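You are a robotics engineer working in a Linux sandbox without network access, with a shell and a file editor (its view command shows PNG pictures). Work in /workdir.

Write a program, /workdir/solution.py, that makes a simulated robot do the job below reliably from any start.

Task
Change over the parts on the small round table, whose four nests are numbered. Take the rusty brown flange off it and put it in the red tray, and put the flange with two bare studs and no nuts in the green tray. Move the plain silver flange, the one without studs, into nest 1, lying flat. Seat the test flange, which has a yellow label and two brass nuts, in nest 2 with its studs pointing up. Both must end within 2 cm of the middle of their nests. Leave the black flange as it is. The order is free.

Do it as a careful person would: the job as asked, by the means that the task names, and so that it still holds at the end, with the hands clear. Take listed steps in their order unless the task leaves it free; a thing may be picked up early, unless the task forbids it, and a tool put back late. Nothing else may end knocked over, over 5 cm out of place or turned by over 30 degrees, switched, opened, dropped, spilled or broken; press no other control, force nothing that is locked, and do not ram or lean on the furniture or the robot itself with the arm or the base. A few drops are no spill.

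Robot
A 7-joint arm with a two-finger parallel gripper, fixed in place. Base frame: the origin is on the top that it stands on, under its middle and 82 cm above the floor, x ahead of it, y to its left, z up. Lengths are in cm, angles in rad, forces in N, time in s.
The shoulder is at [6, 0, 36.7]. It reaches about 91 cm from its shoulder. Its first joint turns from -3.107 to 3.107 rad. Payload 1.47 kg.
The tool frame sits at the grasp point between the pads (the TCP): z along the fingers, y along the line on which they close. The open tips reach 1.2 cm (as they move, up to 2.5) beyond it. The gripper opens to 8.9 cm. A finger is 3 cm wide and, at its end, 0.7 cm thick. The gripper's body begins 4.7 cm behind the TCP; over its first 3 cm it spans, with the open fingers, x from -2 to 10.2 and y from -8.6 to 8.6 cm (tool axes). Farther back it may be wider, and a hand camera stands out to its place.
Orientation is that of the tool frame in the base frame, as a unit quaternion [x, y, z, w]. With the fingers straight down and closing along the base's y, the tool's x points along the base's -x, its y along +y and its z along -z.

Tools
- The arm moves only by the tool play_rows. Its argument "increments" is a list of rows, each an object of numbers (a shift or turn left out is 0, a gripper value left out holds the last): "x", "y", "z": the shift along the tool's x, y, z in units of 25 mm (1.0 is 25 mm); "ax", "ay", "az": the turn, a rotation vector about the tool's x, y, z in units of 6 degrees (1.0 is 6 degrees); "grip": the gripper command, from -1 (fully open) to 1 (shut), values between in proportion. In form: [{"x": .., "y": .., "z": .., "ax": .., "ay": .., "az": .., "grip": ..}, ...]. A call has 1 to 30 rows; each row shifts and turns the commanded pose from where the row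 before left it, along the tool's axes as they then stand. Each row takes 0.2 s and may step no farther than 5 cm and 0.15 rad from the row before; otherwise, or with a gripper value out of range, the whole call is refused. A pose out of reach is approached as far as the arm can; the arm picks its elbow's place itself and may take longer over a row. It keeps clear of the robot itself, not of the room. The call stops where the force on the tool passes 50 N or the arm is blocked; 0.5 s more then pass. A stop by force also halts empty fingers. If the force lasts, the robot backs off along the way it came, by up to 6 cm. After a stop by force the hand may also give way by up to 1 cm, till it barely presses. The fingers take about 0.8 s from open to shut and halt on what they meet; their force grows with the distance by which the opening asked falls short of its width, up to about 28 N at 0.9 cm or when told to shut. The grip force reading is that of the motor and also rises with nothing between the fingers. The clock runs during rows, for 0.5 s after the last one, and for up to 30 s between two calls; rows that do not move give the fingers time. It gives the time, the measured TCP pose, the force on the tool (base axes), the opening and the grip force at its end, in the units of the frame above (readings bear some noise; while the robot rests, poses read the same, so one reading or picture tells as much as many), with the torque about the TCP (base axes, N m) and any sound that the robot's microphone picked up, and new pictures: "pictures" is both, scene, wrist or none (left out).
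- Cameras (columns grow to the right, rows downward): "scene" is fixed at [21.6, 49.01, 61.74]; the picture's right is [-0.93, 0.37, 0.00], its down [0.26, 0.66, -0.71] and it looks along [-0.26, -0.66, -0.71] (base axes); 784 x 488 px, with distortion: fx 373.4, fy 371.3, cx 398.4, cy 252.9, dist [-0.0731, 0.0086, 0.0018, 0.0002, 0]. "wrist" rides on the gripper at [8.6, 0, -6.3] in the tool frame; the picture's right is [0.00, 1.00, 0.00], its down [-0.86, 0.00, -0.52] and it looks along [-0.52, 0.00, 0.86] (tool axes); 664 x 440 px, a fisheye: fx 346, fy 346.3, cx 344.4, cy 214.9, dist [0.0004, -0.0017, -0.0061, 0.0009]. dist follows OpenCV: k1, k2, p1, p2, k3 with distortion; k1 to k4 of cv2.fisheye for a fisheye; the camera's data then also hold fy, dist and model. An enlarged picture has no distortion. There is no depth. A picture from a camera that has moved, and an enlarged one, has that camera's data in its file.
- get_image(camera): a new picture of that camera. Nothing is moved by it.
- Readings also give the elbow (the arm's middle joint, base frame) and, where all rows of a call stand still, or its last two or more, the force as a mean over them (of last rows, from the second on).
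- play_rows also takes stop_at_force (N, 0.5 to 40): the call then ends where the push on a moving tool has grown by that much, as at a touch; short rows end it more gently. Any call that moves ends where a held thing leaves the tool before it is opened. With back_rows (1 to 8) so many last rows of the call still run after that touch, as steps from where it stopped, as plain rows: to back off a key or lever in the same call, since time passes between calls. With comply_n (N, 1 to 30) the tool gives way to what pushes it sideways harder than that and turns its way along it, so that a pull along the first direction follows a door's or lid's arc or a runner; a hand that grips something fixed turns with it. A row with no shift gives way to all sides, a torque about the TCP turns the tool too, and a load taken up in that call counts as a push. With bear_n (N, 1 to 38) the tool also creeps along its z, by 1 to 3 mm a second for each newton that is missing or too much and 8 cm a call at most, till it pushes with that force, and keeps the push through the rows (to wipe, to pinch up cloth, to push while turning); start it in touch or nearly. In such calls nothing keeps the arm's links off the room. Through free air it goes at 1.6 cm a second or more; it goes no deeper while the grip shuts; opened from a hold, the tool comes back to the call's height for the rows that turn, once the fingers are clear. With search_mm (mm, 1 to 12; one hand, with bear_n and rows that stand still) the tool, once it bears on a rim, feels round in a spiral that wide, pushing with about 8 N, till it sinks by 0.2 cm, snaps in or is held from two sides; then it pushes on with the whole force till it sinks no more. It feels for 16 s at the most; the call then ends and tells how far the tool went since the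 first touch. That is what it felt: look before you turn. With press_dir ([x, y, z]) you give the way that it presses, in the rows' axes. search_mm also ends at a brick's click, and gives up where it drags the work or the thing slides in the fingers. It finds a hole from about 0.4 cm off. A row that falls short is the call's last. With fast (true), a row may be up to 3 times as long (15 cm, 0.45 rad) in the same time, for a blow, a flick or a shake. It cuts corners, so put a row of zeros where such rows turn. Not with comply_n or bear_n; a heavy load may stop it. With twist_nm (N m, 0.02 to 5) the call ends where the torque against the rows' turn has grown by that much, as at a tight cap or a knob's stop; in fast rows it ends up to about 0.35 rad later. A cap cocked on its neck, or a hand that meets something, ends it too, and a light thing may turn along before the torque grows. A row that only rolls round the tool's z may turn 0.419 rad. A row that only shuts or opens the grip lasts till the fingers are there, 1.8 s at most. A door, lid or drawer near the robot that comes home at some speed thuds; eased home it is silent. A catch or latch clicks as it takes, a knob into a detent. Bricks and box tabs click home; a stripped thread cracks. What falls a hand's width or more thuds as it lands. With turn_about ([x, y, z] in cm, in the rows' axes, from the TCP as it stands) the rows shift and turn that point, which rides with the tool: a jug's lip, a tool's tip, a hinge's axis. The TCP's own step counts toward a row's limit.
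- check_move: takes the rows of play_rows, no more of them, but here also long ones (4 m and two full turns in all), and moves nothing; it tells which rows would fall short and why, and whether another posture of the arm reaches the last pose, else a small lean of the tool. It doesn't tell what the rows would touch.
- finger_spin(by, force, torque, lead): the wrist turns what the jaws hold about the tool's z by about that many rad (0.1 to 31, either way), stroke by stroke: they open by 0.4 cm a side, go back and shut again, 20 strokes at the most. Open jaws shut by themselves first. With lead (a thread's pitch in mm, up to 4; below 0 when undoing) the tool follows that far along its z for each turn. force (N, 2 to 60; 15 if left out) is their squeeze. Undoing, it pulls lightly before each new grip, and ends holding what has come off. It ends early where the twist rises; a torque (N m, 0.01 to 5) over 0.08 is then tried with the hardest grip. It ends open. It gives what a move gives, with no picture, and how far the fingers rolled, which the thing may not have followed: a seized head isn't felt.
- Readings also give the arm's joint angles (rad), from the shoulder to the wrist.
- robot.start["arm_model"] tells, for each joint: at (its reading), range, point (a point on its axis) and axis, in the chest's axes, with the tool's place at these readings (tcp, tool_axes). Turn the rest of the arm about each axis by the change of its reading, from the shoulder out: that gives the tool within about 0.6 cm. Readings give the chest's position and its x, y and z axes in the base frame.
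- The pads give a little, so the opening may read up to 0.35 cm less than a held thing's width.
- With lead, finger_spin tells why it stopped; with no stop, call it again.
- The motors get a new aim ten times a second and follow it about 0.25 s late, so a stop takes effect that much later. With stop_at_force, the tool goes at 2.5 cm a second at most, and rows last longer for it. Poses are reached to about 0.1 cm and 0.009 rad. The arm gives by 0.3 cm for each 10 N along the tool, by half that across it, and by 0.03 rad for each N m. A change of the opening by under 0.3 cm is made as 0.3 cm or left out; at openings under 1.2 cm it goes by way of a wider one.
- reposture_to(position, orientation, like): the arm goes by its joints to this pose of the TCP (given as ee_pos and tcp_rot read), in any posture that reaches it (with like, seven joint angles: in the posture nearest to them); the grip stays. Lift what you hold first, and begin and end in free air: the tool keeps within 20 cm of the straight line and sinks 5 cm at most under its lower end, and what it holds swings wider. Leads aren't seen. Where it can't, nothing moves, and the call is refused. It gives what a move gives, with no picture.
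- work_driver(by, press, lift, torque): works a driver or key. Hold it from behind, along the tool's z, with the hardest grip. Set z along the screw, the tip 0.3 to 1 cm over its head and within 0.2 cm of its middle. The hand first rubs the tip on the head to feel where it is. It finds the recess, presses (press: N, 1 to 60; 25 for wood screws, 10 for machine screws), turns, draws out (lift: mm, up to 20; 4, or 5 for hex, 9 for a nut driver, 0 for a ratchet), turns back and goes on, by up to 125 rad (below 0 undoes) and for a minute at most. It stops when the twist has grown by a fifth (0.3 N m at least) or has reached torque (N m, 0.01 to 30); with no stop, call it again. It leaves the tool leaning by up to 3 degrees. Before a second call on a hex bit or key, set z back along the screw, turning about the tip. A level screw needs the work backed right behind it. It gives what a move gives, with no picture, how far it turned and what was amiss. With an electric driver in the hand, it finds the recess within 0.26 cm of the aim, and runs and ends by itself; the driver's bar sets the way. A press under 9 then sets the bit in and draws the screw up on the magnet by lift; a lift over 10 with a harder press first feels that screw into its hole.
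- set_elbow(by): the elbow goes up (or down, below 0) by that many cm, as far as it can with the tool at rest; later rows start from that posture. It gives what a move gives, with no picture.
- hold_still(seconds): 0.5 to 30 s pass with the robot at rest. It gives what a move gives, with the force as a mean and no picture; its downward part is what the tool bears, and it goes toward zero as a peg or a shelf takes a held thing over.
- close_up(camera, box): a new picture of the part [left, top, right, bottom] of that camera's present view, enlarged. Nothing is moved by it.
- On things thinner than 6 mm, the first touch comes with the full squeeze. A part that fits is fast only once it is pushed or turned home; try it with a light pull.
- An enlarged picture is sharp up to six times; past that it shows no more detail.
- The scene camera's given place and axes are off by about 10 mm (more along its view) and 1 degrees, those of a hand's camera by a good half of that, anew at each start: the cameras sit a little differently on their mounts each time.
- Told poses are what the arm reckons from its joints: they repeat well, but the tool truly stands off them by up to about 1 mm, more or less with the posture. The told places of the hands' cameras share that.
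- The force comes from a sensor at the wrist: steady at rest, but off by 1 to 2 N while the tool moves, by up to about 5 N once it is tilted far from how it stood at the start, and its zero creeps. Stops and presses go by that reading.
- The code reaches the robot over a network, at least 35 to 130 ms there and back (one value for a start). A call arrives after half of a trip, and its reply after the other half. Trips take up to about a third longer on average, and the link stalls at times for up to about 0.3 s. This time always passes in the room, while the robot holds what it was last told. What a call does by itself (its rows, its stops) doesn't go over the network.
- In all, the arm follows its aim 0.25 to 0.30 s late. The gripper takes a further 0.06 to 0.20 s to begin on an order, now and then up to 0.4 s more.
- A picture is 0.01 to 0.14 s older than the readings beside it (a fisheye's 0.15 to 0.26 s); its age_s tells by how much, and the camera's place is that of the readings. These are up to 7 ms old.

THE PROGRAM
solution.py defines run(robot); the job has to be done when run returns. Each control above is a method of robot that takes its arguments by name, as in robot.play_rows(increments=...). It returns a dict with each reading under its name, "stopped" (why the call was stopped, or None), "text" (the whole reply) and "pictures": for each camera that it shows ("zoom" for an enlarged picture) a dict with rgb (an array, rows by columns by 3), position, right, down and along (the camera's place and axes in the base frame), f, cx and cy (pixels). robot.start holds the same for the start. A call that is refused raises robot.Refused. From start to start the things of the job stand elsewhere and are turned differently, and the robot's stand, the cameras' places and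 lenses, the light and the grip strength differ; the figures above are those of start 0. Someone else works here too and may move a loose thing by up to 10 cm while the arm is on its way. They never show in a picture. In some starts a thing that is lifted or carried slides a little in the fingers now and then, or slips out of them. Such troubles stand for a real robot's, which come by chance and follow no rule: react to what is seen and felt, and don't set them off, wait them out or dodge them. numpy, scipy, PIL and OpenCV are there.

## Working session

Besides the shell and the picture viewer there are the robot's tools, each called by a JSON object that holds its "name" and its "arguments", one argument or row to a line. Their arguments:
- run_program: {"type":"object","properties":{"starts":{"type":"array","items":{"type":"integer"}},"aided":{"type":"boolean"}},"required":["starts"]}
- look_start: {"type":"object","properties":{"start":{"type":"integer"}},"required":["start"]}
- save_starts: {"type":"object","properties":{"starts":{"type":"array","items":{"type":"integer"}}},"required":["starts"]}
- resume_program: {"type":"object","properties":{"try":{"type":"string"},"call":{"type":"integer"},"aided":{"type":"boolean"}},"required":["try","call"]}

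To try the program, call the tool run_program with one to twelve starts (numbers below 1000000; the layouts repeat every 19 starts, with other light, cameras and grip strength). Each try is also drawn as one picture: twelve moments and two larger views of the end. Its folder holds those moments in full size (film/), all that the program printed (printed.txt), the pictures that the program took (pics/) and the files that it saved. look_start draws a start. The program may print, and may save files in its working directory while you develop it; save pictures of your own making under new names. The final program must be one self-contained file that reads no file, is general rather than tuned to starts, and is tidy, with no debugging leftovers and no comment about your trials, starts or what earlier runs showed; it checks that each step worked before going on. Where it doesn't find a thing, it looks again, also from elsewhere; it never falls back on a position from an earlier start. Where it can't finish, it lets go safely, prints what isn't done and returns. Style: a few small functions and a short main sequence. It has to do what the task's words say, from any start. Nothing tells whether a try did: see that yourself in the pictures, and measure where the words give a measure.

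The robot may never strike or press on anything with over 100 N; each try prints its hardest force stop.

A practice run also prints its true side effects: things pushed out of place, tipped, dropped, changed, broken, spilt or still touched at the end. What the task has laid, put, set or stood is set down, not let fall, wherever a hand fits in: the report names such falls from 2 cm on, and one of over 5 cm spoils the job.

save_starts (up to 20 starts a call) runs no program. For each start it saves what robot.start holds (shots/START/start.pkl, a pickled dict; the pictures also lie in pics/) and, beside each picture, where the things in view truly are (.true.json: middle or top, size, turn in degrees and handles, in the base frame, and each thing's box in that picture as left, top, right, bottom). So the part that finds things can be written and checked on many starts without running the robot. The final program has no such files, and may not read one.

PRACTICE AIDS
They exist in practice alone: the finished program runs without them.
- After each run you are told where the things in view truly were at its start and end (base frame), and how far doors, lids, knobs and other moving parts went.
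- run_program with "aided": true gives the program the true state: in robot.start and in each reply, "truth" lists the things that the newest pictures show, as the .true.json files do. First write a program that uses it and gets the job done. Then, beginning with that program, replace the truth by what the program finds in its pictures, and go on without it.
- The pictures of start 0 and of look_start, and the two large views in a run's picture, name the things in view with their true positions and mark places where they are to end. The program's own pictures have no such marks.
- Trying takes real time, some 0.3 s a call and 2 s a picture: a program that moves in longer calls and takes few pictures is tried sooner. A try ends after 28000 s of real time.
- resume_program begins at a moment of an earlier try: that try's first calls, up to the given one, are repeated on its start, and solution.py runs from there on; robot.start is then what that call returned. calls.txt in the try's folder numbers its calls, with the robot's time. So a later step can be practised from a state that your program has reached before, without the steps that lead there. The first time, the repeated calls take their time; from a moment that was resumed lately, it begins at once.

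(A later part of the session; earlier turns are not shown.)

{"name": "run_program", "arguments": {
  "starts": [208,209,210,211,212,213,214,215,216,217,218]
}}

```text
start 208: the program ran to its end; ended at 510 s after 226 calls; force stops 0; side effects: none; picture: runs/020_start208/film.png
truly, at the start (base frame, cm): rusty flange middle [32.1, 6.4, 7.1], turned 105.0 degrees; red scrap tray top [-0.7, -38.9, 0.3], turned -102.0 degrees; zinc-plated flange middle [41.5, 15.3, 7.1], turned 180.0 degrees; round table nest one top [28.7, 2.5, 6.8], turned -90.0 degrees; bare studded flange middle [45.7, -7.3, 8.5], turned 115.0 degrees; green tray top [21.8, 36.7, 0.3], turned -91.0 degrees; studded test flange middle [-0.5, 38.5, 1.7], turned -90.0 degrees; round table nest two top [41.5, -10.3, 6.8], turned 0.0 degrees; blackened flange middle [54.3, 2.5, 7.1], turned 90.0 degrees; small round table middle [41.5, 2.5, 6.2], turned to -0.0 degrees (shut 0.0, open 360.0); round table power switch middle [23.1, -19.8, 5.2], turned to 0.0 degrees (shut 0.0, open 90.0); scale pan middle [54.2, -35.0, 4.9], slid to -0.0 (shut 0.0, open 0.8); round table index button middle [23.1, -25.9, 4.5], slid to -0.0 (shut 0.0, open 0.4); scale power button middle [43.6, -37.2, 4.1], slid to -0.0 (shut 0.0, open 0.4); counting scale middle [50.7, -35.0, 1.8], turned -90.0 degrees; scale tare button middle [43.6, -41.8, 4.1], slid to -0.0 (shut 0.0, open 0.4)
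truly, at the end (base frame, cm): rusty flange middle [0.1, -35.0, 0.7], turned 90.0 degrees; red scrap tray top [-0.8, -39.0, 0.3], turned -102.0 degrees; zinc-plated flange middle [28.8, 2.6, 7.1], turned -91.0 degrees; round table nest one top [28.7, 2.5, 6.8], turned -90.0 degrees; bare studded flange middle [21.9, 34.9, 2.1], turned -120.0 degrees; green tray top [21.8, 36.7, 0.3], turned -91.0 degrees; studded test flange middle [41.6, -10.3, 8.5], turned 179.0 degrees; round table nest two top [41.5, -10.3, 6.8], turned 0.0 degrees; blackened flange middle [54.3, 2.5, 7.1], turned 90.0 degrees; brass nut middle [46.2, -10.4, 7.8], turned 179.0 degrees; brass nut middle [37.0, -10.2, 7.8], turned 179.0 degrees; small round table middle [41.5, 2.5, 6.2], turned to -0.0 degrees (shut 0.0, open 360.0); round table power switch middle [23.1, -19.8, 5.2], turned to 0.0 degrees (shut 0.0, open 90.0); scale pan middle [54.2, -35.0, 4.9], slid to -0.0 (shut 0.0, open 0.8); round table index button middle [23.1, -25.9, 4.5], slid to -0.0 (shut 0.0, open 0.4)
truly, parts that move: small round table turns from 0 (shut) to 360 (open) degrees: -0 at the start, -0 to -0 on the way, -0 at the end; round table power switch turns from 0 (shut) to 90 (open) degrees: 0 at the start, 0 to 0 on the way, 0 at the end; scale pan slides from 0 (shut) to 8 (open) mm: -0 at the start, -0 to -0 on the way, -0 at the end; round table index button slides from 0 (shut) to 4 (open) mm: -0 at the start, -0 to -0 on the way, -0 at the end; scale power button slides from 0 (shut) to 4 (open) mm: -0 at the start, -0 to -0 on the way, -0 at the end; scale tare button slides from 0 (shut) to 4 (open) mm: -0 at the start, -0 to -0 on the way, -0 at the end; gauge plunger slides from 0 (shut) to 70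 (open) mm: 0 at the start, 0 to 0 on the way, 0 at the end
  150 ! stopped in row 4: the held thing left the tool; the commanded pose is now the measured one [] [0.27, -35.09, 5.38] [0.8, -0.4, 0.5] [-1.077, 0.419, -0.508, 2.574,
  150 Trouble: the flange slipped out
  510 All four flanges are in place.

start 209: the program ran to its end; ended at 426 s after 184 calls; force stops 0; side effects: none; picture: runs/020_start209/film.png
truly, at the start (base frame, cm): rusty flange middle [30.9, -2.6, 7.4], turned -126.0 degrees; red scrap tray top [6.0, -34.2, 0.3], turned 104.0 degrees; zinc-plated flange middle [41.5, 10.3, 7.1], turned 180.0 degrees; round table nest one top [28.7, -2.5, 6.8], turned -90.0 degrees; bare studded flange middle [44.7, -11.2, 8.8], turned 116.0 degrees; green tray top [20.8, 23.4, 0.3], turned -88.0 degrees; studded test flange middle [-6.1, 31.6, 1.7], turned -90.0 degrees; round table nest two top [41.5, -15.3, 6.8], turned 0.0 degrees; blackened flange middle [54.3, -2.5, 7.1], turned 90.0 degrees; small round table middle [41.5, -2.5, 6.2], turned to -0.0 degrees (shut 0.0, open 360.0); green tray middle [20.8, 23.4, 2.0], turned -88.0 degrees; grey tray middle [50.0, 34.0, 2.0], turned -90.0 degrees
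truly, at the end (base frame, cm): rusty flange middle [5.9, -34.3, 0.7], turned 90.0 degrees; red scrap tray top [6.0, -34.2, 0.3], turned 104.0 degrees; zinc-plated flange middle [28.8, -2.6, 7.1], turned 91.0 degrees; round table nest one top [28.7, -2.5, 6.8], turned -90.0 degrees; bare studded flange middle [20.8, 27.7, 2.1], turned -120.0 degrees; green tray top [20.8, 23.4, 0.3], turned -88.0 degrees; studded test flange middle [41.6, -15.3, 8.5], turned 180.0 degrees; round table nest two top [41.5, -15.3, 6.8], turned 0.0 degrees; blackened flange middle [54.3, -2.5, 7.1], turned 90.0 degrees; brass nut middle [46.2, -15.3, 7.8], turned 180.0 degrees; brass nut middle [37.0, -15.2, 7.8], turned 180.0 degrees; small round table middle [41.5, -2.5, 6.2], turned to 0.0 degrees (shut 0.0, open 360.0); round table power switch middle [23.1, -24.8, 5.2], turned to 0.0 degrees (shut 0.0, open 90.0); round table index button middle [23.1, -30.9, 4.5], slid to -0.0 (shut 0.0, open 0.4); scale pan middle [54.2, -40.0, 4.9], slid to -0.0 (shut 0.0, open 0.8)
truly, parts that move: small round table turns from 0 (shut) to 360 (open) degrees: -0 at the start, -0 to -0 on the way, 0 at the end; round table power switch turns from 0 (shut) to 90 (open) degrees: 0 at the start, 0 to 0 on the way, 0 at the end; round table index button slides from 0 (shut) to 4 (open) mm: -0 at the start, -0 to -0 on the way, -0 at the end; scale power button slides from 0 (shut) to 4 (open) mm: -0 at the start, -0 to -0 on the way, -0 at the end; scale pan slides from 0 (shut) to 8 (open) mm: -0 at the start, -0 to -0 on the way, -0 at the end; scale tare button slides from 0 (shut) to 4 (open) mm: -0 at the start, -0 to -0 on the way, -0 at the end; gauge plunger slides from 0 (shut) to 70 (open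) mm: 0 at the start, 0 to 0 on the way, 0 at the end
  426 All four flanges are in place.

start 210: the program ran to its end; ended at 498 s after 218 calls; force stops 0; side effects: none; picture: runs/020_start210/film.png
truly, at the start (base frame, cm): rusty flange middle [28.7, -2.5, 7.1], turned -90.0 degrees; zinc-plated flange middle [41.5, 10.3, 7.1], turned 180.0 degrees; round table nest one top [28.7, -2.5, 6.8], turned -90.0 degrees; bare studded flange middle [44.8, -12.3, 8.5], turned -154.0 degrees; green tray top [22.1, 35.5, 0.3], turned -101.0 degrees; studded test flange middle [-1.0, 38.6, 1.7], turned -90.0 degrees; round table nest two top [41.5, -15.3, 6.8], turned 0.0 degrees; blackened flange middle [54.3, -2.5, 7.1], turned 90.0 degrees; green tray middle [22.1, 35.5, 2.0], turned -101.0 degrees; grey tray middle [50.0, 34.0, 2.0], turned -90.0 degrees
truly, at the end (base frame, cm): rusty flange middle [4.3, -43.4, 0.7], turned -90.0 degrees; red scrap tray top [1.6, -40.2, 0.3], turned 132.0 degrees; zinc-plated flange middle [28.8, -2.6, 7.1], turned 91.0 degrees; round table nest one top [28.7, -2.5, 6.8], turned -90.0 degrees; bare studded flange middle [21.7, 33.7, 2.1], turned -119.0 degrees; green tray top [22.1, 35.5, 0.3], turned -101.0 degrees; studded test flange middle [41.6, -15.3, 8.5], turned 179.0 degrees; round table nest two top [41.5, -15.3, 6.8], turned 0.0 degrees; blackened flange middle [54.3, -2.5, 7.1], turned 90.0 degrees; brass nut middle [46.2, -15.4, 7.8], turned 179.0 degrees; brass nut middle [37.0, -15.3, 7.8], turned 179.0 degrees; small round table middle [41.5, -2.5, 6.2], turned to 0.0 degrees (shut 0.0, open 360.0); round table power switch middle [23.1, -24.8, 5.2], turned to 0.0 degrees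 (shut 0.0, open 90.0); round table index button middle [23.1, -30.9, 4.5], slid to -0.0 (shut 0.0, open 0.4); scale pan middle [54.2, -40.0, 4.9], slid to -0.0 (shut 0.0, open 0.8)
truly, parts that move: small round table turns from 0 (shut) to 360 (open) degrees: -0 at the start, -0 to -0 on the way, 0 at the end; round table power switch turns from 0 (shut) to 90 (open) degrees: 0 at the start, 0 to 0 on the way, 0 at the end; round table index button slides from 0 (shut) to 4 (open) mm: -0 at the start, -0 to -0 on the way, -0 at the end; scale power button slides from 0 (shut) to 4 (open) mm: -0 at the start, -0 to -0 on the way, -0 at the end; scale pan slides from 0 (shut) to 8 (open) mm: -0 at the start, -0 to -0 on the way, -0 at the end; scale tare button slides from 0 (shut) to 4 (open) mm: -0 at the start, -0 to -0 on the way, -0 at the end; gauge plunger slides from 0 (shut) to 70 (open) mm: 0 at the start, 0 to 0 on the way, 0 at the end
  498 All four flanges are in place.

start 211: the program ran to its end; ended at 600 s after 260 calls; force stops 0; side effects: none; picture: runs/020_start211/film.png
truly, at the start (base frame, cm): rusty flange middle [31.1, -2.8, 7.4], turned 20.0 degrees; red scrap tray top [0.5, -35.6, 0.3], turned -94.0 degrees; zinc-plated flange middle [41.5, 10.3, 7.1], turned 180.0 degrees; round table nest one top [28.7, -2.5, 6.8], turned -90.0 degrees; bare studded flange middle [42.1, -17.9, 8.9], turned 131.0 degrees; green tray top [24.6, 21.1, 0.3], turned -8.0 degrees; studded test flange middle [3.8, 27.1, 1.7], turned -90.0 degrees; round table nest two top [41.5, -15.3, 6.8], turned 0.0 degrees; blackened flange middle [54.3, -2.5, 7.1], turned 90.0 degrees; grey tray middle [50.0, 34.0, 2.0], turned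 -90.0 degrees; green tray middle [24.6, 21.1, 2.0], turned -8.0 degrees
truly, at the end (base frame, cm): rusty flange middle [0.8, -31.8, 0.7], turned -120.0 degrees; red scrap tray top [0.5, -35.6, 0.3], turned -94.0 degrees; zinc-plated flange middle [28.8, -2.5, 7.1], turned 91.0 degrees; round table nest one top [28.7, -2.5, 6.8], turned -90.0 degrees; bare studded flange middle [24.8, 21.2, 2.1], turned -120.0 degrees; green tray top [24.6, 21.1, 0.3], turned -8.0 degrees; studded test flange middle [41.7, -15.3, 8.5], turned -179.0 degrees; round table nest two top [41.5, -15.3, 6.8], turned 0.0 degrees; blackened flange middle [54.3, -2.5, 7.1], turned 90.0 degrees; brass nut middle [46.3, -15.3, 7.8], turned -179.0 degrees; brass nut middle [37.1, -15.4, 7.8], turned -179.0 degrees; small round table middle [41.5, -2.5, 6.2], turned to 0.0 degrees (shut 0.0, open 360.0); round table power switch middle [23.1, -24.8, 5.2], turned to 0.0 degrees (shut 0.0, open 90.0); round table index button middle [23.1, -30.9, 4.5], slid to -0.0 (shut 0.0, open 0.4); scale pan middle [54.2, -40.0, 4.9], slid to -0.0 (shut 0.0, open 0.8)
truly, parts that move: small round table turns from 0 (shut) to 360 (open) degrees: 0 at the start, 0 to 0 on the way, 0 at the end; round table power switch turns from 0 (shut) to 90 (open) degrees: 0 at the start, 0 to 0 on the way, 0 at the end; round table index button slides from 0 (shut) to 4 (open) mm: -0 at the start, -0 to -0 on the way, -0 at the end; scale power button slides from 0 (shut) to 4 (open) mm: -0 at the start, -0 to -0 on the way, -0 at the end; scale pan slides from 0 (shut) to 8 (open) mm: -0 at the start, -0 to -0 on the way, -0 at the end; scale tare button slides from 0 (shut) to 4 (open) mm: -0 at the start, -0 to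 -0 on the way, -0 at the end; gauge plunger slides from 0 (shut) to 70 (open) mm: 0 at the start, 0 to 0 on the way, 0 at the end
  117 Trouble: the rusty flange is no longer where it was
  600 All four flanges are in place.

start 212: the program ran to its end; ended at 477 s after 212 calls; force stops 0; side effects: none; picture: runs/020_start212/film.png
truly, at the start (base frame, cm): rusty flange middle [28.4, 19.0, 7.4], turned -18.0 degrees; red scrap tray top [7.1, -30.6, 0.3], turned -162.0 degrees; zinc-plated flange middle [38.1, 32.6, 7.1], turned 180.0 degrees; round table nest one top [28.7, 17.5, 6.8], turned -90.0 degrees; bare studded flange middle [42.0, 3.9, 8.7], turned -77.0 degrees; green tray top [23.9, 39.9, 0.3], turned -82.0 degrees; studded test flange middle [0.1, 41.2, 1.7], turned -90.0 degrees; round table nest two top [41.5, 4.7, 6.8], turned 0.0 degrees; blackened flange middle [54.3, 17.5, 7.1], turned 90.0 degrees; small round table middle [41.5, 17.5, 6.2], turned to -0.0 degrees (shut 0.0, open 360.0); green tray middle [23.9, 39.9, 2.0], turned -82.0 degrees; grey tray middle [50.0, 54.0, 2.0], turned -90.0 degrees; round table power switch middle [23.1, -4.8, 5.2], turned to 0.0 degrees (shut 0.0, open 90.0)
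truly, at the end (base frame, cm): rusty flange middle [3.1, -31.8, 0.7], turned -120.0 degrees; red scrap tray top [7.1, -30.6, 0.3], turned -162.0 degrees; zinc-plated flange middle [28.8, 17.6, 7.1], turned -90.0 degrees; round table nest one top [28.7, 17.5, 6.8], turned -90.0 degrees; bare studded flange middle [24.0, 40.1, 2.1], turned -120.0 degrees; green tray top [23.9, 39.9, 0.3], turned -82.0 degrees; studded test flange middle [41.6, 4.8, 8.5], turned 179.0 degrees; round table nest two top [41.5, 4.7, 6.8], turned 0.0 degrees; blackened flange middle [54.3, 17.5, 7.1], turned 90.0 degrees; brass nut middle [46.2, 4.8, 7.8], turned 179.0 degrees; brass nut middle [37.0, 4.8, 7.8], turned 179.0 degrees; small round table middle [41.5, 17.5, 6.2], turned to 0.0 degrees (shut 0.0, open 360.0); round table power switch middle [23.1, -4.8, 5.2], turned to 0.0 degrees (shut 0.0, open 90.0)
truly, parts that move: small round table turns from 0 (shut) to 360 (open) degrees: -0 at the start, -0 to -0 on the way, 0 at the end; round table power switch turns from 0 (shut) to 90 (open) degrees: 0 at the start, 0 to 0 on the way, 0 at the end; round table index button slides from 0 (shut) to 4 (open) mm: -0 at the start, -0 to -0 on the way, -0 at the end; scale power button slides from 0 (shut) to 4 (open) mm: -0 at the start, -0 to -0 on the way, -0 at the end; scale pan slides from 0 (shut) to 8 (open) mm: -0 at the start, -0 to -0 on the way, -0 at the end; scale tare button slides from 0 (shut) to 4 (open) mm: -0 at the start, -0 to -0 on the way, -0 at the end
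  477 All four flanges are in place.

start 213: the program ran to its end; ended at 636 s after 269 calls; force stops 1, the hardest at 50 N; side effects: none; picture: runs/020_start213/film.png
truly, at the start (base frame, cm): rusty flange middle [32.2, 1.5, 7.1], turned 158.0 degrees; zinc-plated flange middle [38.3, 12.3, 7.1], turned 180.0 degrees; round table nest one top [28.7, -2.5, 6.8], turned -90.0 degrees; bare studded flange middle [44.5, -12.1, 8.7], turned 90.0 degrees; green tray top [27.4, 37.8, 0.3], turned -83.0 degrees; studded test flange middle [7.6, 36.4, 1.7], turned -90.0 degrees; round table nest two top [41.5, -15.3, 6.8], turned 0.0 degrees; blackened flange middle [54.3, -2.5, 7.1], turned 90.0 degrees; small round table middle [41.5, -2.5, 6.2], turned to -0.0 degrees (shut 0.0, open 360.0); round table power switch middle [23.1, -24.8, 5.2], turned to 0.0 degrees (shut 0.0, open 90.0); round table index button middle [23.1, -30.9, 4.5], slid to -0.0 (shut 0.0, open 0.4); scale pan middle [54.2, -40.0, 4.9], slid to -0.0 (shut 0.0, open 0.8); counting scale middle [50.7, -40.0, 1.8], turned -90.0 degrees; scale power button middle [43.6, -42.2, 4.1], slid to -0.0 (shut 0.0, open 0.4)
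truly, at the end (base frame, cm): rusty flange middle [-1.3, -38.7, 0.7], turned -149.0 degrees; red scrap tray top [2.8, -37.7, 0.3], turned -165.0 degrees; zinc-plated flange middle [28.9, -2.5, 7.1], turned 90.0 degrees; round table nest one top [28.7, -2.5, 6.8], turned -90.0 degrees; bare studded flange middle [27.6, 38.0, 2.1], turned -120.0 degrees; green tray top [27.4, 37.8, 0.3], turned -83.0 degrees; studded test flange middle [41.6, -15.3, 8.5], turned 179.0 degrees; round table nest two top [41.5, -15.3, 6.8], turned 0.0 degrees; blackened flange middle [54.3, -2.5, 7.1], turned 90.0 degrees; brass nut middle [46.2, -15.3, 7.8], turned 179.0 degrees; brass nut middle [37.0, -15.2, 7.8], turned 179.0 degrees; small round table middle [41.5, -2.5, 6.2], turned to 0.0 degrees (shut 0.0, open 360.0); round table power switch middle [23.1, -24.8, 5.2], turned to 0.0 degrees (shut 0.0, open 90.0); round table index button middle [23.1, -30.9, 4.5], slid to -0.0 (shut 0.0, open 0.4); scale pan middle [54.2, -40.0, 4.9], slid to -0.0 (shut 0.0, open 0.8)
truly, parts that move: small round table turns from 0 (shut) to 360 (open) degrees: -0 at the start, -0 to -0 on the way, 0 at the end; round table power switch turns from 0 (shut) to 90 (open) degrees: 0 at the start, 0 to 0 on the way, 0 at the end; round table index button slides from 0 (shut) to 4 (open) mm: -0 at the start, -0 to -0 on the way, -0 at the end; scale pan slides from 0 (shut) to 8 (open) mm: -0 at the start, -0 to -0 on the way, -0 at the end; scale power button slides from 0 (shut) to 4 (open) mm: -0 at the start, -0 to -0 on the way, -0 at the end; scale tare button slides from 0 (shut) to 4 (open) mm: -0 at the start, -0 to -0 on the way, -0 at the end; gauge plunger slides from 0 (shut) to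 70 (open) mm: 0 at the start, 0 to 0 on the way, 0 at the end
   60 ! stopped in row 4: the held thing left the tool; the commanded pose is now the measured one [] [32.43, 1.34, 9.7] [-0.4, 0.2, 1.1] [0.279, -0.044, -0.241, 2.971, -
   60 Trouble: the flange slipped out
  107 ! stopped in row 18: the held thing left the tool; the commanded pose is now the measured one [] [41.52, -2.6, 10.88] [0.1, -0.2, 0.0] [0.157, 0.131, -0.216, 2.667,
  107 Trouble: the flange slipped out
  222 ! stopped in row 14: the held thing left the tool; the commanded pose is now the measured one [] [41.82, -2.65, 10.88] [0.0, -0.3, 0.0] [-0.038, 0.147, -0.035, 2.62
  222 Trouble: the flange slipped out
  320 ! stopped in row 5: the held thing left the tool; the commanded pose is now the measured one [] [37.5, 8.0, 12.35] [0.1, -0.3, 0.4] [0.183, -0.007, 0.065, 2.772, -0
  320 Trouble: the flange slipped out
  357 ! stopped in row 8: the held thing left the tool; the commanded pose is now the measured one [] [33.87, 2.99, 12.29] [0.4, -0.4, 0.2] [0.052, -0.133, 0.063, 2.92, -
  357 Trouble: the flange slipped out
  402 ! stopped in row 15: the force on the tool passed its limit at 50 N (the readings are from after the stop); the commanded pose is now the measured one [] [30.87, -0
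  455 ! None ["out of reach, approached as far as the arm can: row 8 (row 8: the arm would meet the robot's body; short by 3.3 cm and 0.087 rad)"] [15.51, 38.93, 34.34] [
  455 Trouble: the arm fell short
  636 All four flanges are in place.

start 214: the program ran to its end; ended at 458 s after 204 calls; force stops 0; side effects: none; picture: runs/020_start214/film.png
truly, at the start (base frame, cm): rusty flange middle [30.7, 14.4, 7.1], turned -122.0 degrees; zinc-plated flange middle [38.2, 32.4, 7.1], turned 180.0 degrees; round table nest one top [28.7, 17.5, 6.8], turned -90.0 degrees; bare studded flange middle [37.3, 1.7, 8.5], turned -179.0 degrees; green tray top [25.7, 48.1, 0.3], turned 84.0 degrees; studded test flange middle [8.2, 41.8, 1.7], turned -90.0 degrees; round table nest two top [41.5, 4.7, 6.8], turned 0.0 degrees; blackened flange middle [54.3, 17.5, 7.1], turned 90.0 degrees; small round table middle [41.5, 17.5, 6.2], turned to -0.0 degrees (shut 0.0, open 360.0); grey tray middle [50.0, 54.0, 2.0], turned -90.0 degrees; green tray middle [25.7, 48.1, 2.0], turned 84.0 degrees; round table power switch middle [23.1, -4.8, 5.2], turned to 0.0 degrees (shut 0.0, open 90.0)
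truly, at the end (base frame, cm): rusty flange middle [10.7, -33.6, 0.7], turned 121.0 degrees; zinc-plated flange middle [28.8, 17.6, 7.1], turned -90.0 degrees; round table nest one top [28.7, 17.5, 6.8], turned -90.0 degrees; bare studded flange middle [25.6, 46.2, 2.1], turned -120.0 degrees; green tray top [25.7, 48.3, 0.3], turned 84.0 degrees; studded test flange middle [41.7, 4.7, 8.5], turned 178.0 degrees; round table nest two top [41.5, 4.7, 6.8], turned 0.0 degrees; blackened flange middle [54.3, 17.5, 7.1], turned 90.0 degrees; brass nut middle [46.3, 4.6, 7.8], turned 178.0 degrees; brass nut middle [37.1, 4.9, 7.8], turned 178.0 degrees; small round table middle [41.5, 17.5, 6.2], turned to 0.0 degrees (shut 0.0, open 360.0); round table power switch middle [23.1, -4.8, 5.2], turned to 0.0 degrees (shut 0.0, open 90.0); scale pan middle [54.2, -20.0, 4.9], slid to -0.0 (shut 0.0, open 0.8)
truly, parts that move: small round table turns from 0 (shut) to 360 (open) degrees: -0 at the start, -0 to -0 on the way, 0 at the end; round table power switch turns from 0 (shut) to 90 (open) degrees: 0 at the start, 0 to 0 on the way, 0 at the end; round table index button slides from 0 (shut) to 4 (open) mm: -0 at the start, -0 to -0 on the way, -0 at the end; scale power button slides from 0 (shut) to 4 (open) mm: -0 at the start, -0 to -0 on the way, -0 at the end; scale pan slides from 0 (shut) to 8 (open) mm: -0 at the start, -0 to -0 on the way, -0 at the end; scale tare button slides from 0 (shut) to 4 (open) mm: -0 at the start, -0 to -0 on the way, -0 at the end; gauge plunger slides from 0 (shut) to 70 (open) mm: 0 at the start, 0 to 0 on the way, 0 at the end
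  458 All four flanges are in place.

start 215: the program ran to its end; ended at 479 s after 214 calls; force stops 0; side effects: none; picture: runs/020_start215/film.png
truly, at the start (base frame, cm): rusty flange middle [28.7, 17.5, 7.1], turned -90.0 degrees; zinc-plated flange middle [41.5, 30.3, 7.1], turned 180.0 degrees; round table nest one top [28.7, 17.5, 6.8], turned -90.0 degrees; bare studded flange middle [44.9, 7.6, 8.5], turned 69.0 degrees; green tray top [22.8, 42.3, 0.3], turned 93.0 degrees; studded test flange middle [0.1, 33.0, 1.7], turned -90.0 degrees; round table nest two top [41.5, 4.7, 6.8], turned 0.0 degrees; blackened flange middle [54.3, 17.5, 7.1], turned 90.0 degrees; scale power button middle [43.6, -22.2, 4.1], slid to -0.0 (shut 0.0, open 0.4); scale pan middle [54.2, -20.0, 4.9], slid to -0.0 (shut 0.0, open 0.8); scale tare button middle [43.6, -26.8, 4.1], slid to -0.0 (shut 0.0, open 0.4); counting scale middle [50.7, -20.0, 1.8], turned -90.0 degrees; gauge plunger middle [50.3, -41.5, 20.7], slid to 0.0 (shut 0.0, open 7.0); stud middle [31.1, -22.5, 2.0], turned -87.0 degrees; stud middle [33.2, -23.0, 1.1], turned -5.0 degrees; steel cup middle [31.0, -23.0, 2.5], turned -90.0 degrees
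truly, at the end (base frame, cm): rusty flange middle [5.6, -32.1, 0.7], turned 89.0 degrees; zinc-plated flange middle [28.8, 17.6, 7.1], turned -91.0 degrees; round table nest one top [28.7, 17.5, 6.8], turned -90.0 degrees; bare studded flange middle [23.2, 40.5, 2.1], turned 60.0 degrees; green tray top [22.8, 42.3, 0.3], turned 93.0 degrees; studded test flange middle [41.7, 4.7, 8.5], turned 180.0 degrees; round table nest two top [41.5, 4.7, 6.8], turned 0.0 degrees; blackened flange middle [54.3, 17.5, 7.1], turned 90.0 degrees; brass nut middle [46.3, 4.7, 7.8], turned 180.0 degrees; brass nut middle [37.1, 4.8, 7.8], turned 180.0 degrees; small round table middle [41.5, 17.5, 6.2], turned to -0.0 degrees (shut 0.0, open 360.0); round table power switch middle [23.1, -4.8, 5.2], turned to 0.0 degrees (shut 0.0, open 90.0); scale pan middle [54.2, -20.0, 4.9], slid to -0.0 (shut 0.0, open 0.8)
truly, parts that move: scale power button slides from 0 (shut) to 4 (open) mm: -0 at the start, -0 to -0 on the way, -0 at the end; scale pan slides from 0 (shut) to 8 (open) mm: -0 at the start, -0 to -0 on the way, -0 at the end; scale tare button slides from 0 (shut) to 4 (open) mm: -0 at the start, -0 to -0 on the way, -0 at the end; gauge plunger slides from 0 (shut) to 70 (open) mm: 0 at the start, 0 to 0 on the way, 0 at the end; round table index button slides from 0 (shut) to 4 (open) mm: -0 at the start, -0 to -0 on the way, -0 at the end; round table power switch turns from 0 (shut) to 90 (open) degrees: 0 at the start, 0 to 0 on the way, 0 at the end; small round table turns from 0 (shut) to 360 (open) degrees: -0 at the start, -0 to -0 on the way, -0 at the end
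  479 All four flanges are in place.

start 216: the program ran to its end; ended at 511 s after 209 calls; force stops 0; side effects: none; picture: runs/020_start216/film.png
truly, at the start (base frame, cm): rusty flange middle [31.3, 13.2, 7.1], turned -41.0 degrees; zinc-plated flange middle [41.5, 30.3, 7.1], turned -180.0 degrees; round table nest one top [28.7, 17.5, 6.8], turned -90.0 degrees; bare studded flange middle [44.5, 8.5, 8.7], turned -97.0 degrees; green tray top [3.4, 55.8, 0.3], turned -86.0 degrees; studded test flange middle [5.3, 25.5, 1.7], turned -90.0 degrees; round table nest two top [41.5, 4.7, 6.8], turned 0.0 degrees; blackened flange middle [54.3, 17.5, 7.1], turned 90.0 degrees; small round table middle [41.5, 17.5, 6.2], turned to 0.0 degrees (shut 0.0, open 360.0); round table power switch middle [23.1, -4.8, 5.2], turned to 0.0 degrees (shut 0.0, open 90.0)
truly, at the end (base frame, cm): zinc-plated flange middle [28.8, 17.6, 7.1], turned -91.0 degrees; round table nest one top [28.7, 17.5, 6.8], turned -90.0 degrees; bare studded flange middle [3.4, 54.0, 2.1], turned 91.0 degrees; green tray top [3.4, 55.8, 0.3], turned -86.0 degrees; studded test flange middle [41.6, 4.8, 8.5], turned 179.0 degrees; round table nest two top [41.5, 4.7, 6.8], turned 0.0 degrees; blackened flange middle [54.3, 17.5, 7.1], turned 90.0 degrees; brass nut middle [46.2, 4.7, 7.8], turned 179.0 degrees; brass nut middle [37.0, 4.9, 7.8], turned 179.0 degrees; small round table middle [41.5, 17.5, 6.2], turned to 0.0 degrees (shut 0.0, open 360.0); round table power switch middle [23.1, -4.8, 5.2], turned to 0.0 degrees (shut 0.0, open 90.0); scale pan middle [54.2, -20.0, 4.9], slid to -0.0 (shut 0.0, open 0.8)
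truly, parts that move: small round table turns from 0 (shut) to 360 (open) degrees: 0 at the start, 0 to 0 on the way, 0 at the end; round table power switch turns from 0 (shut) to 90 (open) degrees: 0 at the start, 0 to 0 on the way, 0 at the end; round table index button slides from 0 (shut) to 4 (open) mm: -0 at the start, -0 to -0 on the way, -0 at the end; scale power button slides from 0 (shut) to 4 (open) mm: -0 at the start, -0 to -0 on the way, -0 at the end; scale pan slides from 0 (shut) to 8 (open) mm: -0 at the start, -0 to -0 on the way, -0 at the end; gauge plunger slides from 0 (shut) to 70 (open) mm: 0 at the start, 0 to 0 on the way, 0 at the end; scale tare button slides from 0 (shut) to 4 (open) mm: -0 at the start, -0 to -0 on the way, -0 at the end
  511 All four flanges are in place.

start 217: the program ran to its end; ended at 478 s after 211 calls; force stops 0; side effects: none; picture: runs/020_start217/film.png
truly, at the start (base frame, cm): rusty flange middle [31.8, 3.1, 7.5], turned 58.0 degrees; red scrap tray top [7.0, -34.8, 0.3], turned -85.0 degrees; zinc-plated flange middle [41.5, 15.3, 7.1], turned 180.0 degrees; round table nest one top [28.7, 2.5, 6.8], turned -90.0 degrees; bare studded flange middle [41.2, -10.3, 8.5], turned 0.0 degrees; green tray top [24.5, 32.7, 0.3], turned 62.0 degrees; studded test flange middle [-5.7, 39.5, 1.7], turned -90.0 degrees; round table nest two top [41.5, -10.3, 6.8], turned 0.0 degrees; blackened flange middle [54.3, 2.5, 7.1], turned 90.0 degrees; small round table middle [41.5, 2.5, 6.2], turned to -0.0 degrees (shut 0.0, open 360.0); round table power switch middle [23.1, -19.8, 5.2], turned to 0.0 degrees (shut 0.0, open 90.0); scale pan middle [54.2, -35.0, 4.9], slid to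 -0.0 (shut 0.0, open 0.8); round table index button middle [23.1, -25.9, 4.5], slid to -0.0 (shut 0.0, open 0.4); scale power button middle [43.6, -37.2, 4.1], slid to -0.0 (shut 0.0, open 0.4); counting scale middle [50.7, -35.0, 1.8], turned -90.0 degrees
truly, at the end (base frame, cm): rusty flange middle [6.6, -30.8, 0.7], turned -90.0 degrees; red scrap tray top [7.0, -34.8, 0.3], turned -85.0 degrees; zinc-plated flange middle [28.8, 2.5, 7.1], turned -90.0 degrees; round table nest one top [28.7, 2.5, 6.8], turned -90.0 degrees; bare studded flange middle [23.5, 31.1, 2.1], turned 60.0 degrees; green tray top [24.5, 32.7, 0.3], turned 62.0 degrees; studded test flange middle [41.7, -10.3, 8.5], turned 179.0 degrees; round table nest two top [41.5, -10.3, 6.8], turned 0.0 degrees; blackened flange middle [54.3, 2.5, 7.1], turned 90.0 degrees; brass nut middle [46.3, -10.4, 7.8], turned 179.0 degrees; brass nut middle [37.1, -10.2, 7.8], turned 179.0 degrees; small round table middle [41.5, 2.5, 6.2], turned to -0.0 degrees (shut 0.0, open 360.0); round table power switch middle [23.1, -19.8, 5.2], turned to 0.0 degrees (shut 0.0, open 90.0); scale pan middle [54.2, -35.0, 4.9], slid to -0.0 (shut 0.0, open 0.8); round table index button middle [23.1, -25.9, 4.5], slid to -0.0 (shut 0.0, open 0.4)
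truly, parts that move: small round table turns from 0 (shut) to 360 (open) degrees: -0 at the start, -0 to -0 on the way, -0 at the end; round table power switch turns from 0 (shut) to 90 (open) degrees: 0 at the start, 0 to 0 on the way, 0 at the end; scale pan slides from 0 (shut) to 8 (open) mm: -0 at the start, -0 to -0 on the way, -0 at the end; round table index button slides from 0 (shut) to 4 (open) mm: -0 at the start, -0 to -0 on the way, -0 at the end; scale power button slides from 0 (shut) to 4 (open) mm: -0 at the start, -0 to -0 on the way, -0 at the end; scale tare button slides from 0 (shut) to 4 (open) mm: -0 at the start, -0 to -0 on the way, -0 at the end; gauge plunger slides from 0 (shut) to 70 (open) mm: 0 at the start, 0 to 0 on the way, 0 at the end
  478 All four flanges are in place.

start 218: the program ran to its end; ended at 582 s after 269 calls; force stops 0; side effects: none; picture: runs/020_start218/film.png
truly, at the start (base frame, cm): rusty flange middle [32.7, -2.4, 7.4], turned 51.0 degrees; zinc-plated flange middle [41.5, 10.3, 7.1], turned 180.0 degrees; round table nest one top [28.7, -2.5, 6.8], turned -90.0 degrees; bare studded flange middle [41.1, -15.2, 8.5], turned 0.0 degrees; green tray top [27.0, 24.4, 0.3], turned -79.0 degrees; studded test flange middle [7.8, 27.7, 1.7], turned -90.0 degrees; round table nest two top [41.5, -15.3, 6.8], turned 0.0 degrees; blackened flange middle [54.3, -2.5, 7.1], turned 90.0 degrees; small round table middle [41.5, -2.5, 6.2], turned to -0.0 degrees (shut 0.0, open 360.0); green tray middle [27.0, 24.4, 2.0], turned -79.0 degrees
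truly, at the end (base frame, cm): rusty flange middle [5.5, -45.7, 0.7], turned -90.0 degrees; red scrap tray top [4.5, -47.3, 0.3], turned 63.0 degrees; zinc-plated flange middle [28.8, -2.6, 7.1], turned 91.0 degrees; round table nest one top [28.7, -2.5, 6.8], turned -90.0 degrees; bare studded flange middle [26.7, 26.7, 2.1], turned 60.0 degrees; green tray top [27.0, 24.4, 0.3], turned -79.0 degrees; studded test flange middle [41.7, -15.2, 8.5], turned -180.0 degrees; round table nest two top [41.5, -15.3, 6.8], turned 0.0 degrees; blackened flange middle [54.3, -2.5, 7.1], turned 90.0 degrees; brass nut middle [46.3, -15.2, 7.8], turned -180.0 degrees; brass nut middle [37.1, -15.2, 7.8], turned -180.0 degrees; small round table middle [41.5, -2.5, 6.2], turned to -0.0 degrees (shut 0.0, open 360.0); round table power switch middle [23.1, -24.8, 5.2], turned to 0.0 degrees (shut 0.0, open 90.0); round table index button middle [23.1, -30.9, 4.5], slid to -0.0 (shut 0.0, open 0.4); scale pan middle [54.2, -40.0, 4.9], slid to -0.0 (shut 0.0, open 0.8)
truly, parts that move: small round table turns from 0 (shut) to 360 (open) degrees: -0 at the start, -0 to -0 on the way, -0 at the end; round table power switch turns from 0 (shut) to 90 (open) degrees: 0 at the start, 0 to 0 on the way, 0 at the end; round table index button slides from 0 (shut) to 4 (open) mm: -0 at the start, -0 to -0 on the way, -0 at the end; scale power button slides from 0 (shut) to 4 (open) mm: -0 at the start, -0 to -0 on the way, -0 at the end; scale pan slides from 0 (shut) to 8 (open) mm: -0 at the start, -0 to -0 on the way, -0 at the end; scale tare button slides from 0 (shut) to 4 (open) mm: -0 at the start, -0 to -0 on the way, -0 at the end
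  194 ! stopped in row 7: the held thing left the tool; the commanded pose is now the measured one [] [41.7, -2.57, 12.08] [-0.1, 0.4, 0.1] [0.368, 0.103, -0.417, 2.649, 
  194 Trouble: the flange slipped out
  410 ! stopped in row 6: the held thing left the tool; the commanded pose is now the measured one [] [13.37, 29.41, 14.83] [0.0, 0.2, 0.1] [0.897, -0.19, 0.466, 2.84, 0.
  410 Trouble: the flange slipped out
  462 ! stopped in row 4: the held thing left the tool; the commanded pose is now the measured one [] [40.66, -14.8, 10.39] [-0.1, 0.6, 0.1] [0.438, 0.354, -0.794, 2.463,
  462 Trouble: the flange slipped out
  582 All four flanges are in place.
```

```bash
cd /workdir; ls; ls runs 2>/dev/null | tail -30; wc -l src/*.py; cat build.sh; cat lg.sh
```

```text
__pycache__
aided.py
aided_full.py
allt.pkl
audit.py
base.py
build.sh
dev.py
ed.py
lg.sh
lib.py
mont.py
mot.py
mount0.npy
pics
plans.py
plot.py
runs
shots
solution.py
src
src_v1
src_v2
src_v3
src_v4
start0
t1.py
t10.py
t11.py
t12.py
t13.py
t14.py
t15.py
t16.py
t17.py
t18.py
t19.py
t2.py
t20.py
t21.py
t22.py
t23.py
t24.py
t25.py
t26.py
t27.py
t28.pkl
t28.py
t29.py
t3.py
t4.py
t5.py
t6.py
t7.py
t8.py
t9.py
tri.py
v
vis.py
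017_start114
017_start115
017_start116
017_start117
017_start118
017_start129
017_start130
018_start129
018_start130
018_start148
018_start167
019_start200
019_start201
019_start202
019_start203
019_start204
019_start205
019_start206
019_start207
020_start208
020_start209
020_start210
020_start211
020_start212
020_start213
020_start214
020_start215
020_start216
020_start217
020_start218
  228 src/a_geo.py
  112 src/b_see.py
   43 src/c_table.py
   98 src/d_things.py
   73 src/e_scene.py
  208 src/f_plan.py
   71 src/g_arm.py
  235 src/h_job.py
   76 src/z_debug.py
    0 src/zz_opts.py
 1144 total
#!/bin/bash
cd /workdir
if [ "$1" = final ]; then cat src/[a-y]_*.py | grep -v '# DEV$' > solution.py; else cat src/*.py > solution.py; fi
python -m py_compile solution.py && wc -l solution.py
#!/bin/bash
# condensed log
grep -v "pic \| > \(find\|check_hold\|is_done\|lift\|let_go\|place\|pick\)" /workdir/runs/$1/log.txt | sed 's/np.float64//g; s/array//g; s/  */ /g' | cut -c1-${2:-130}
```

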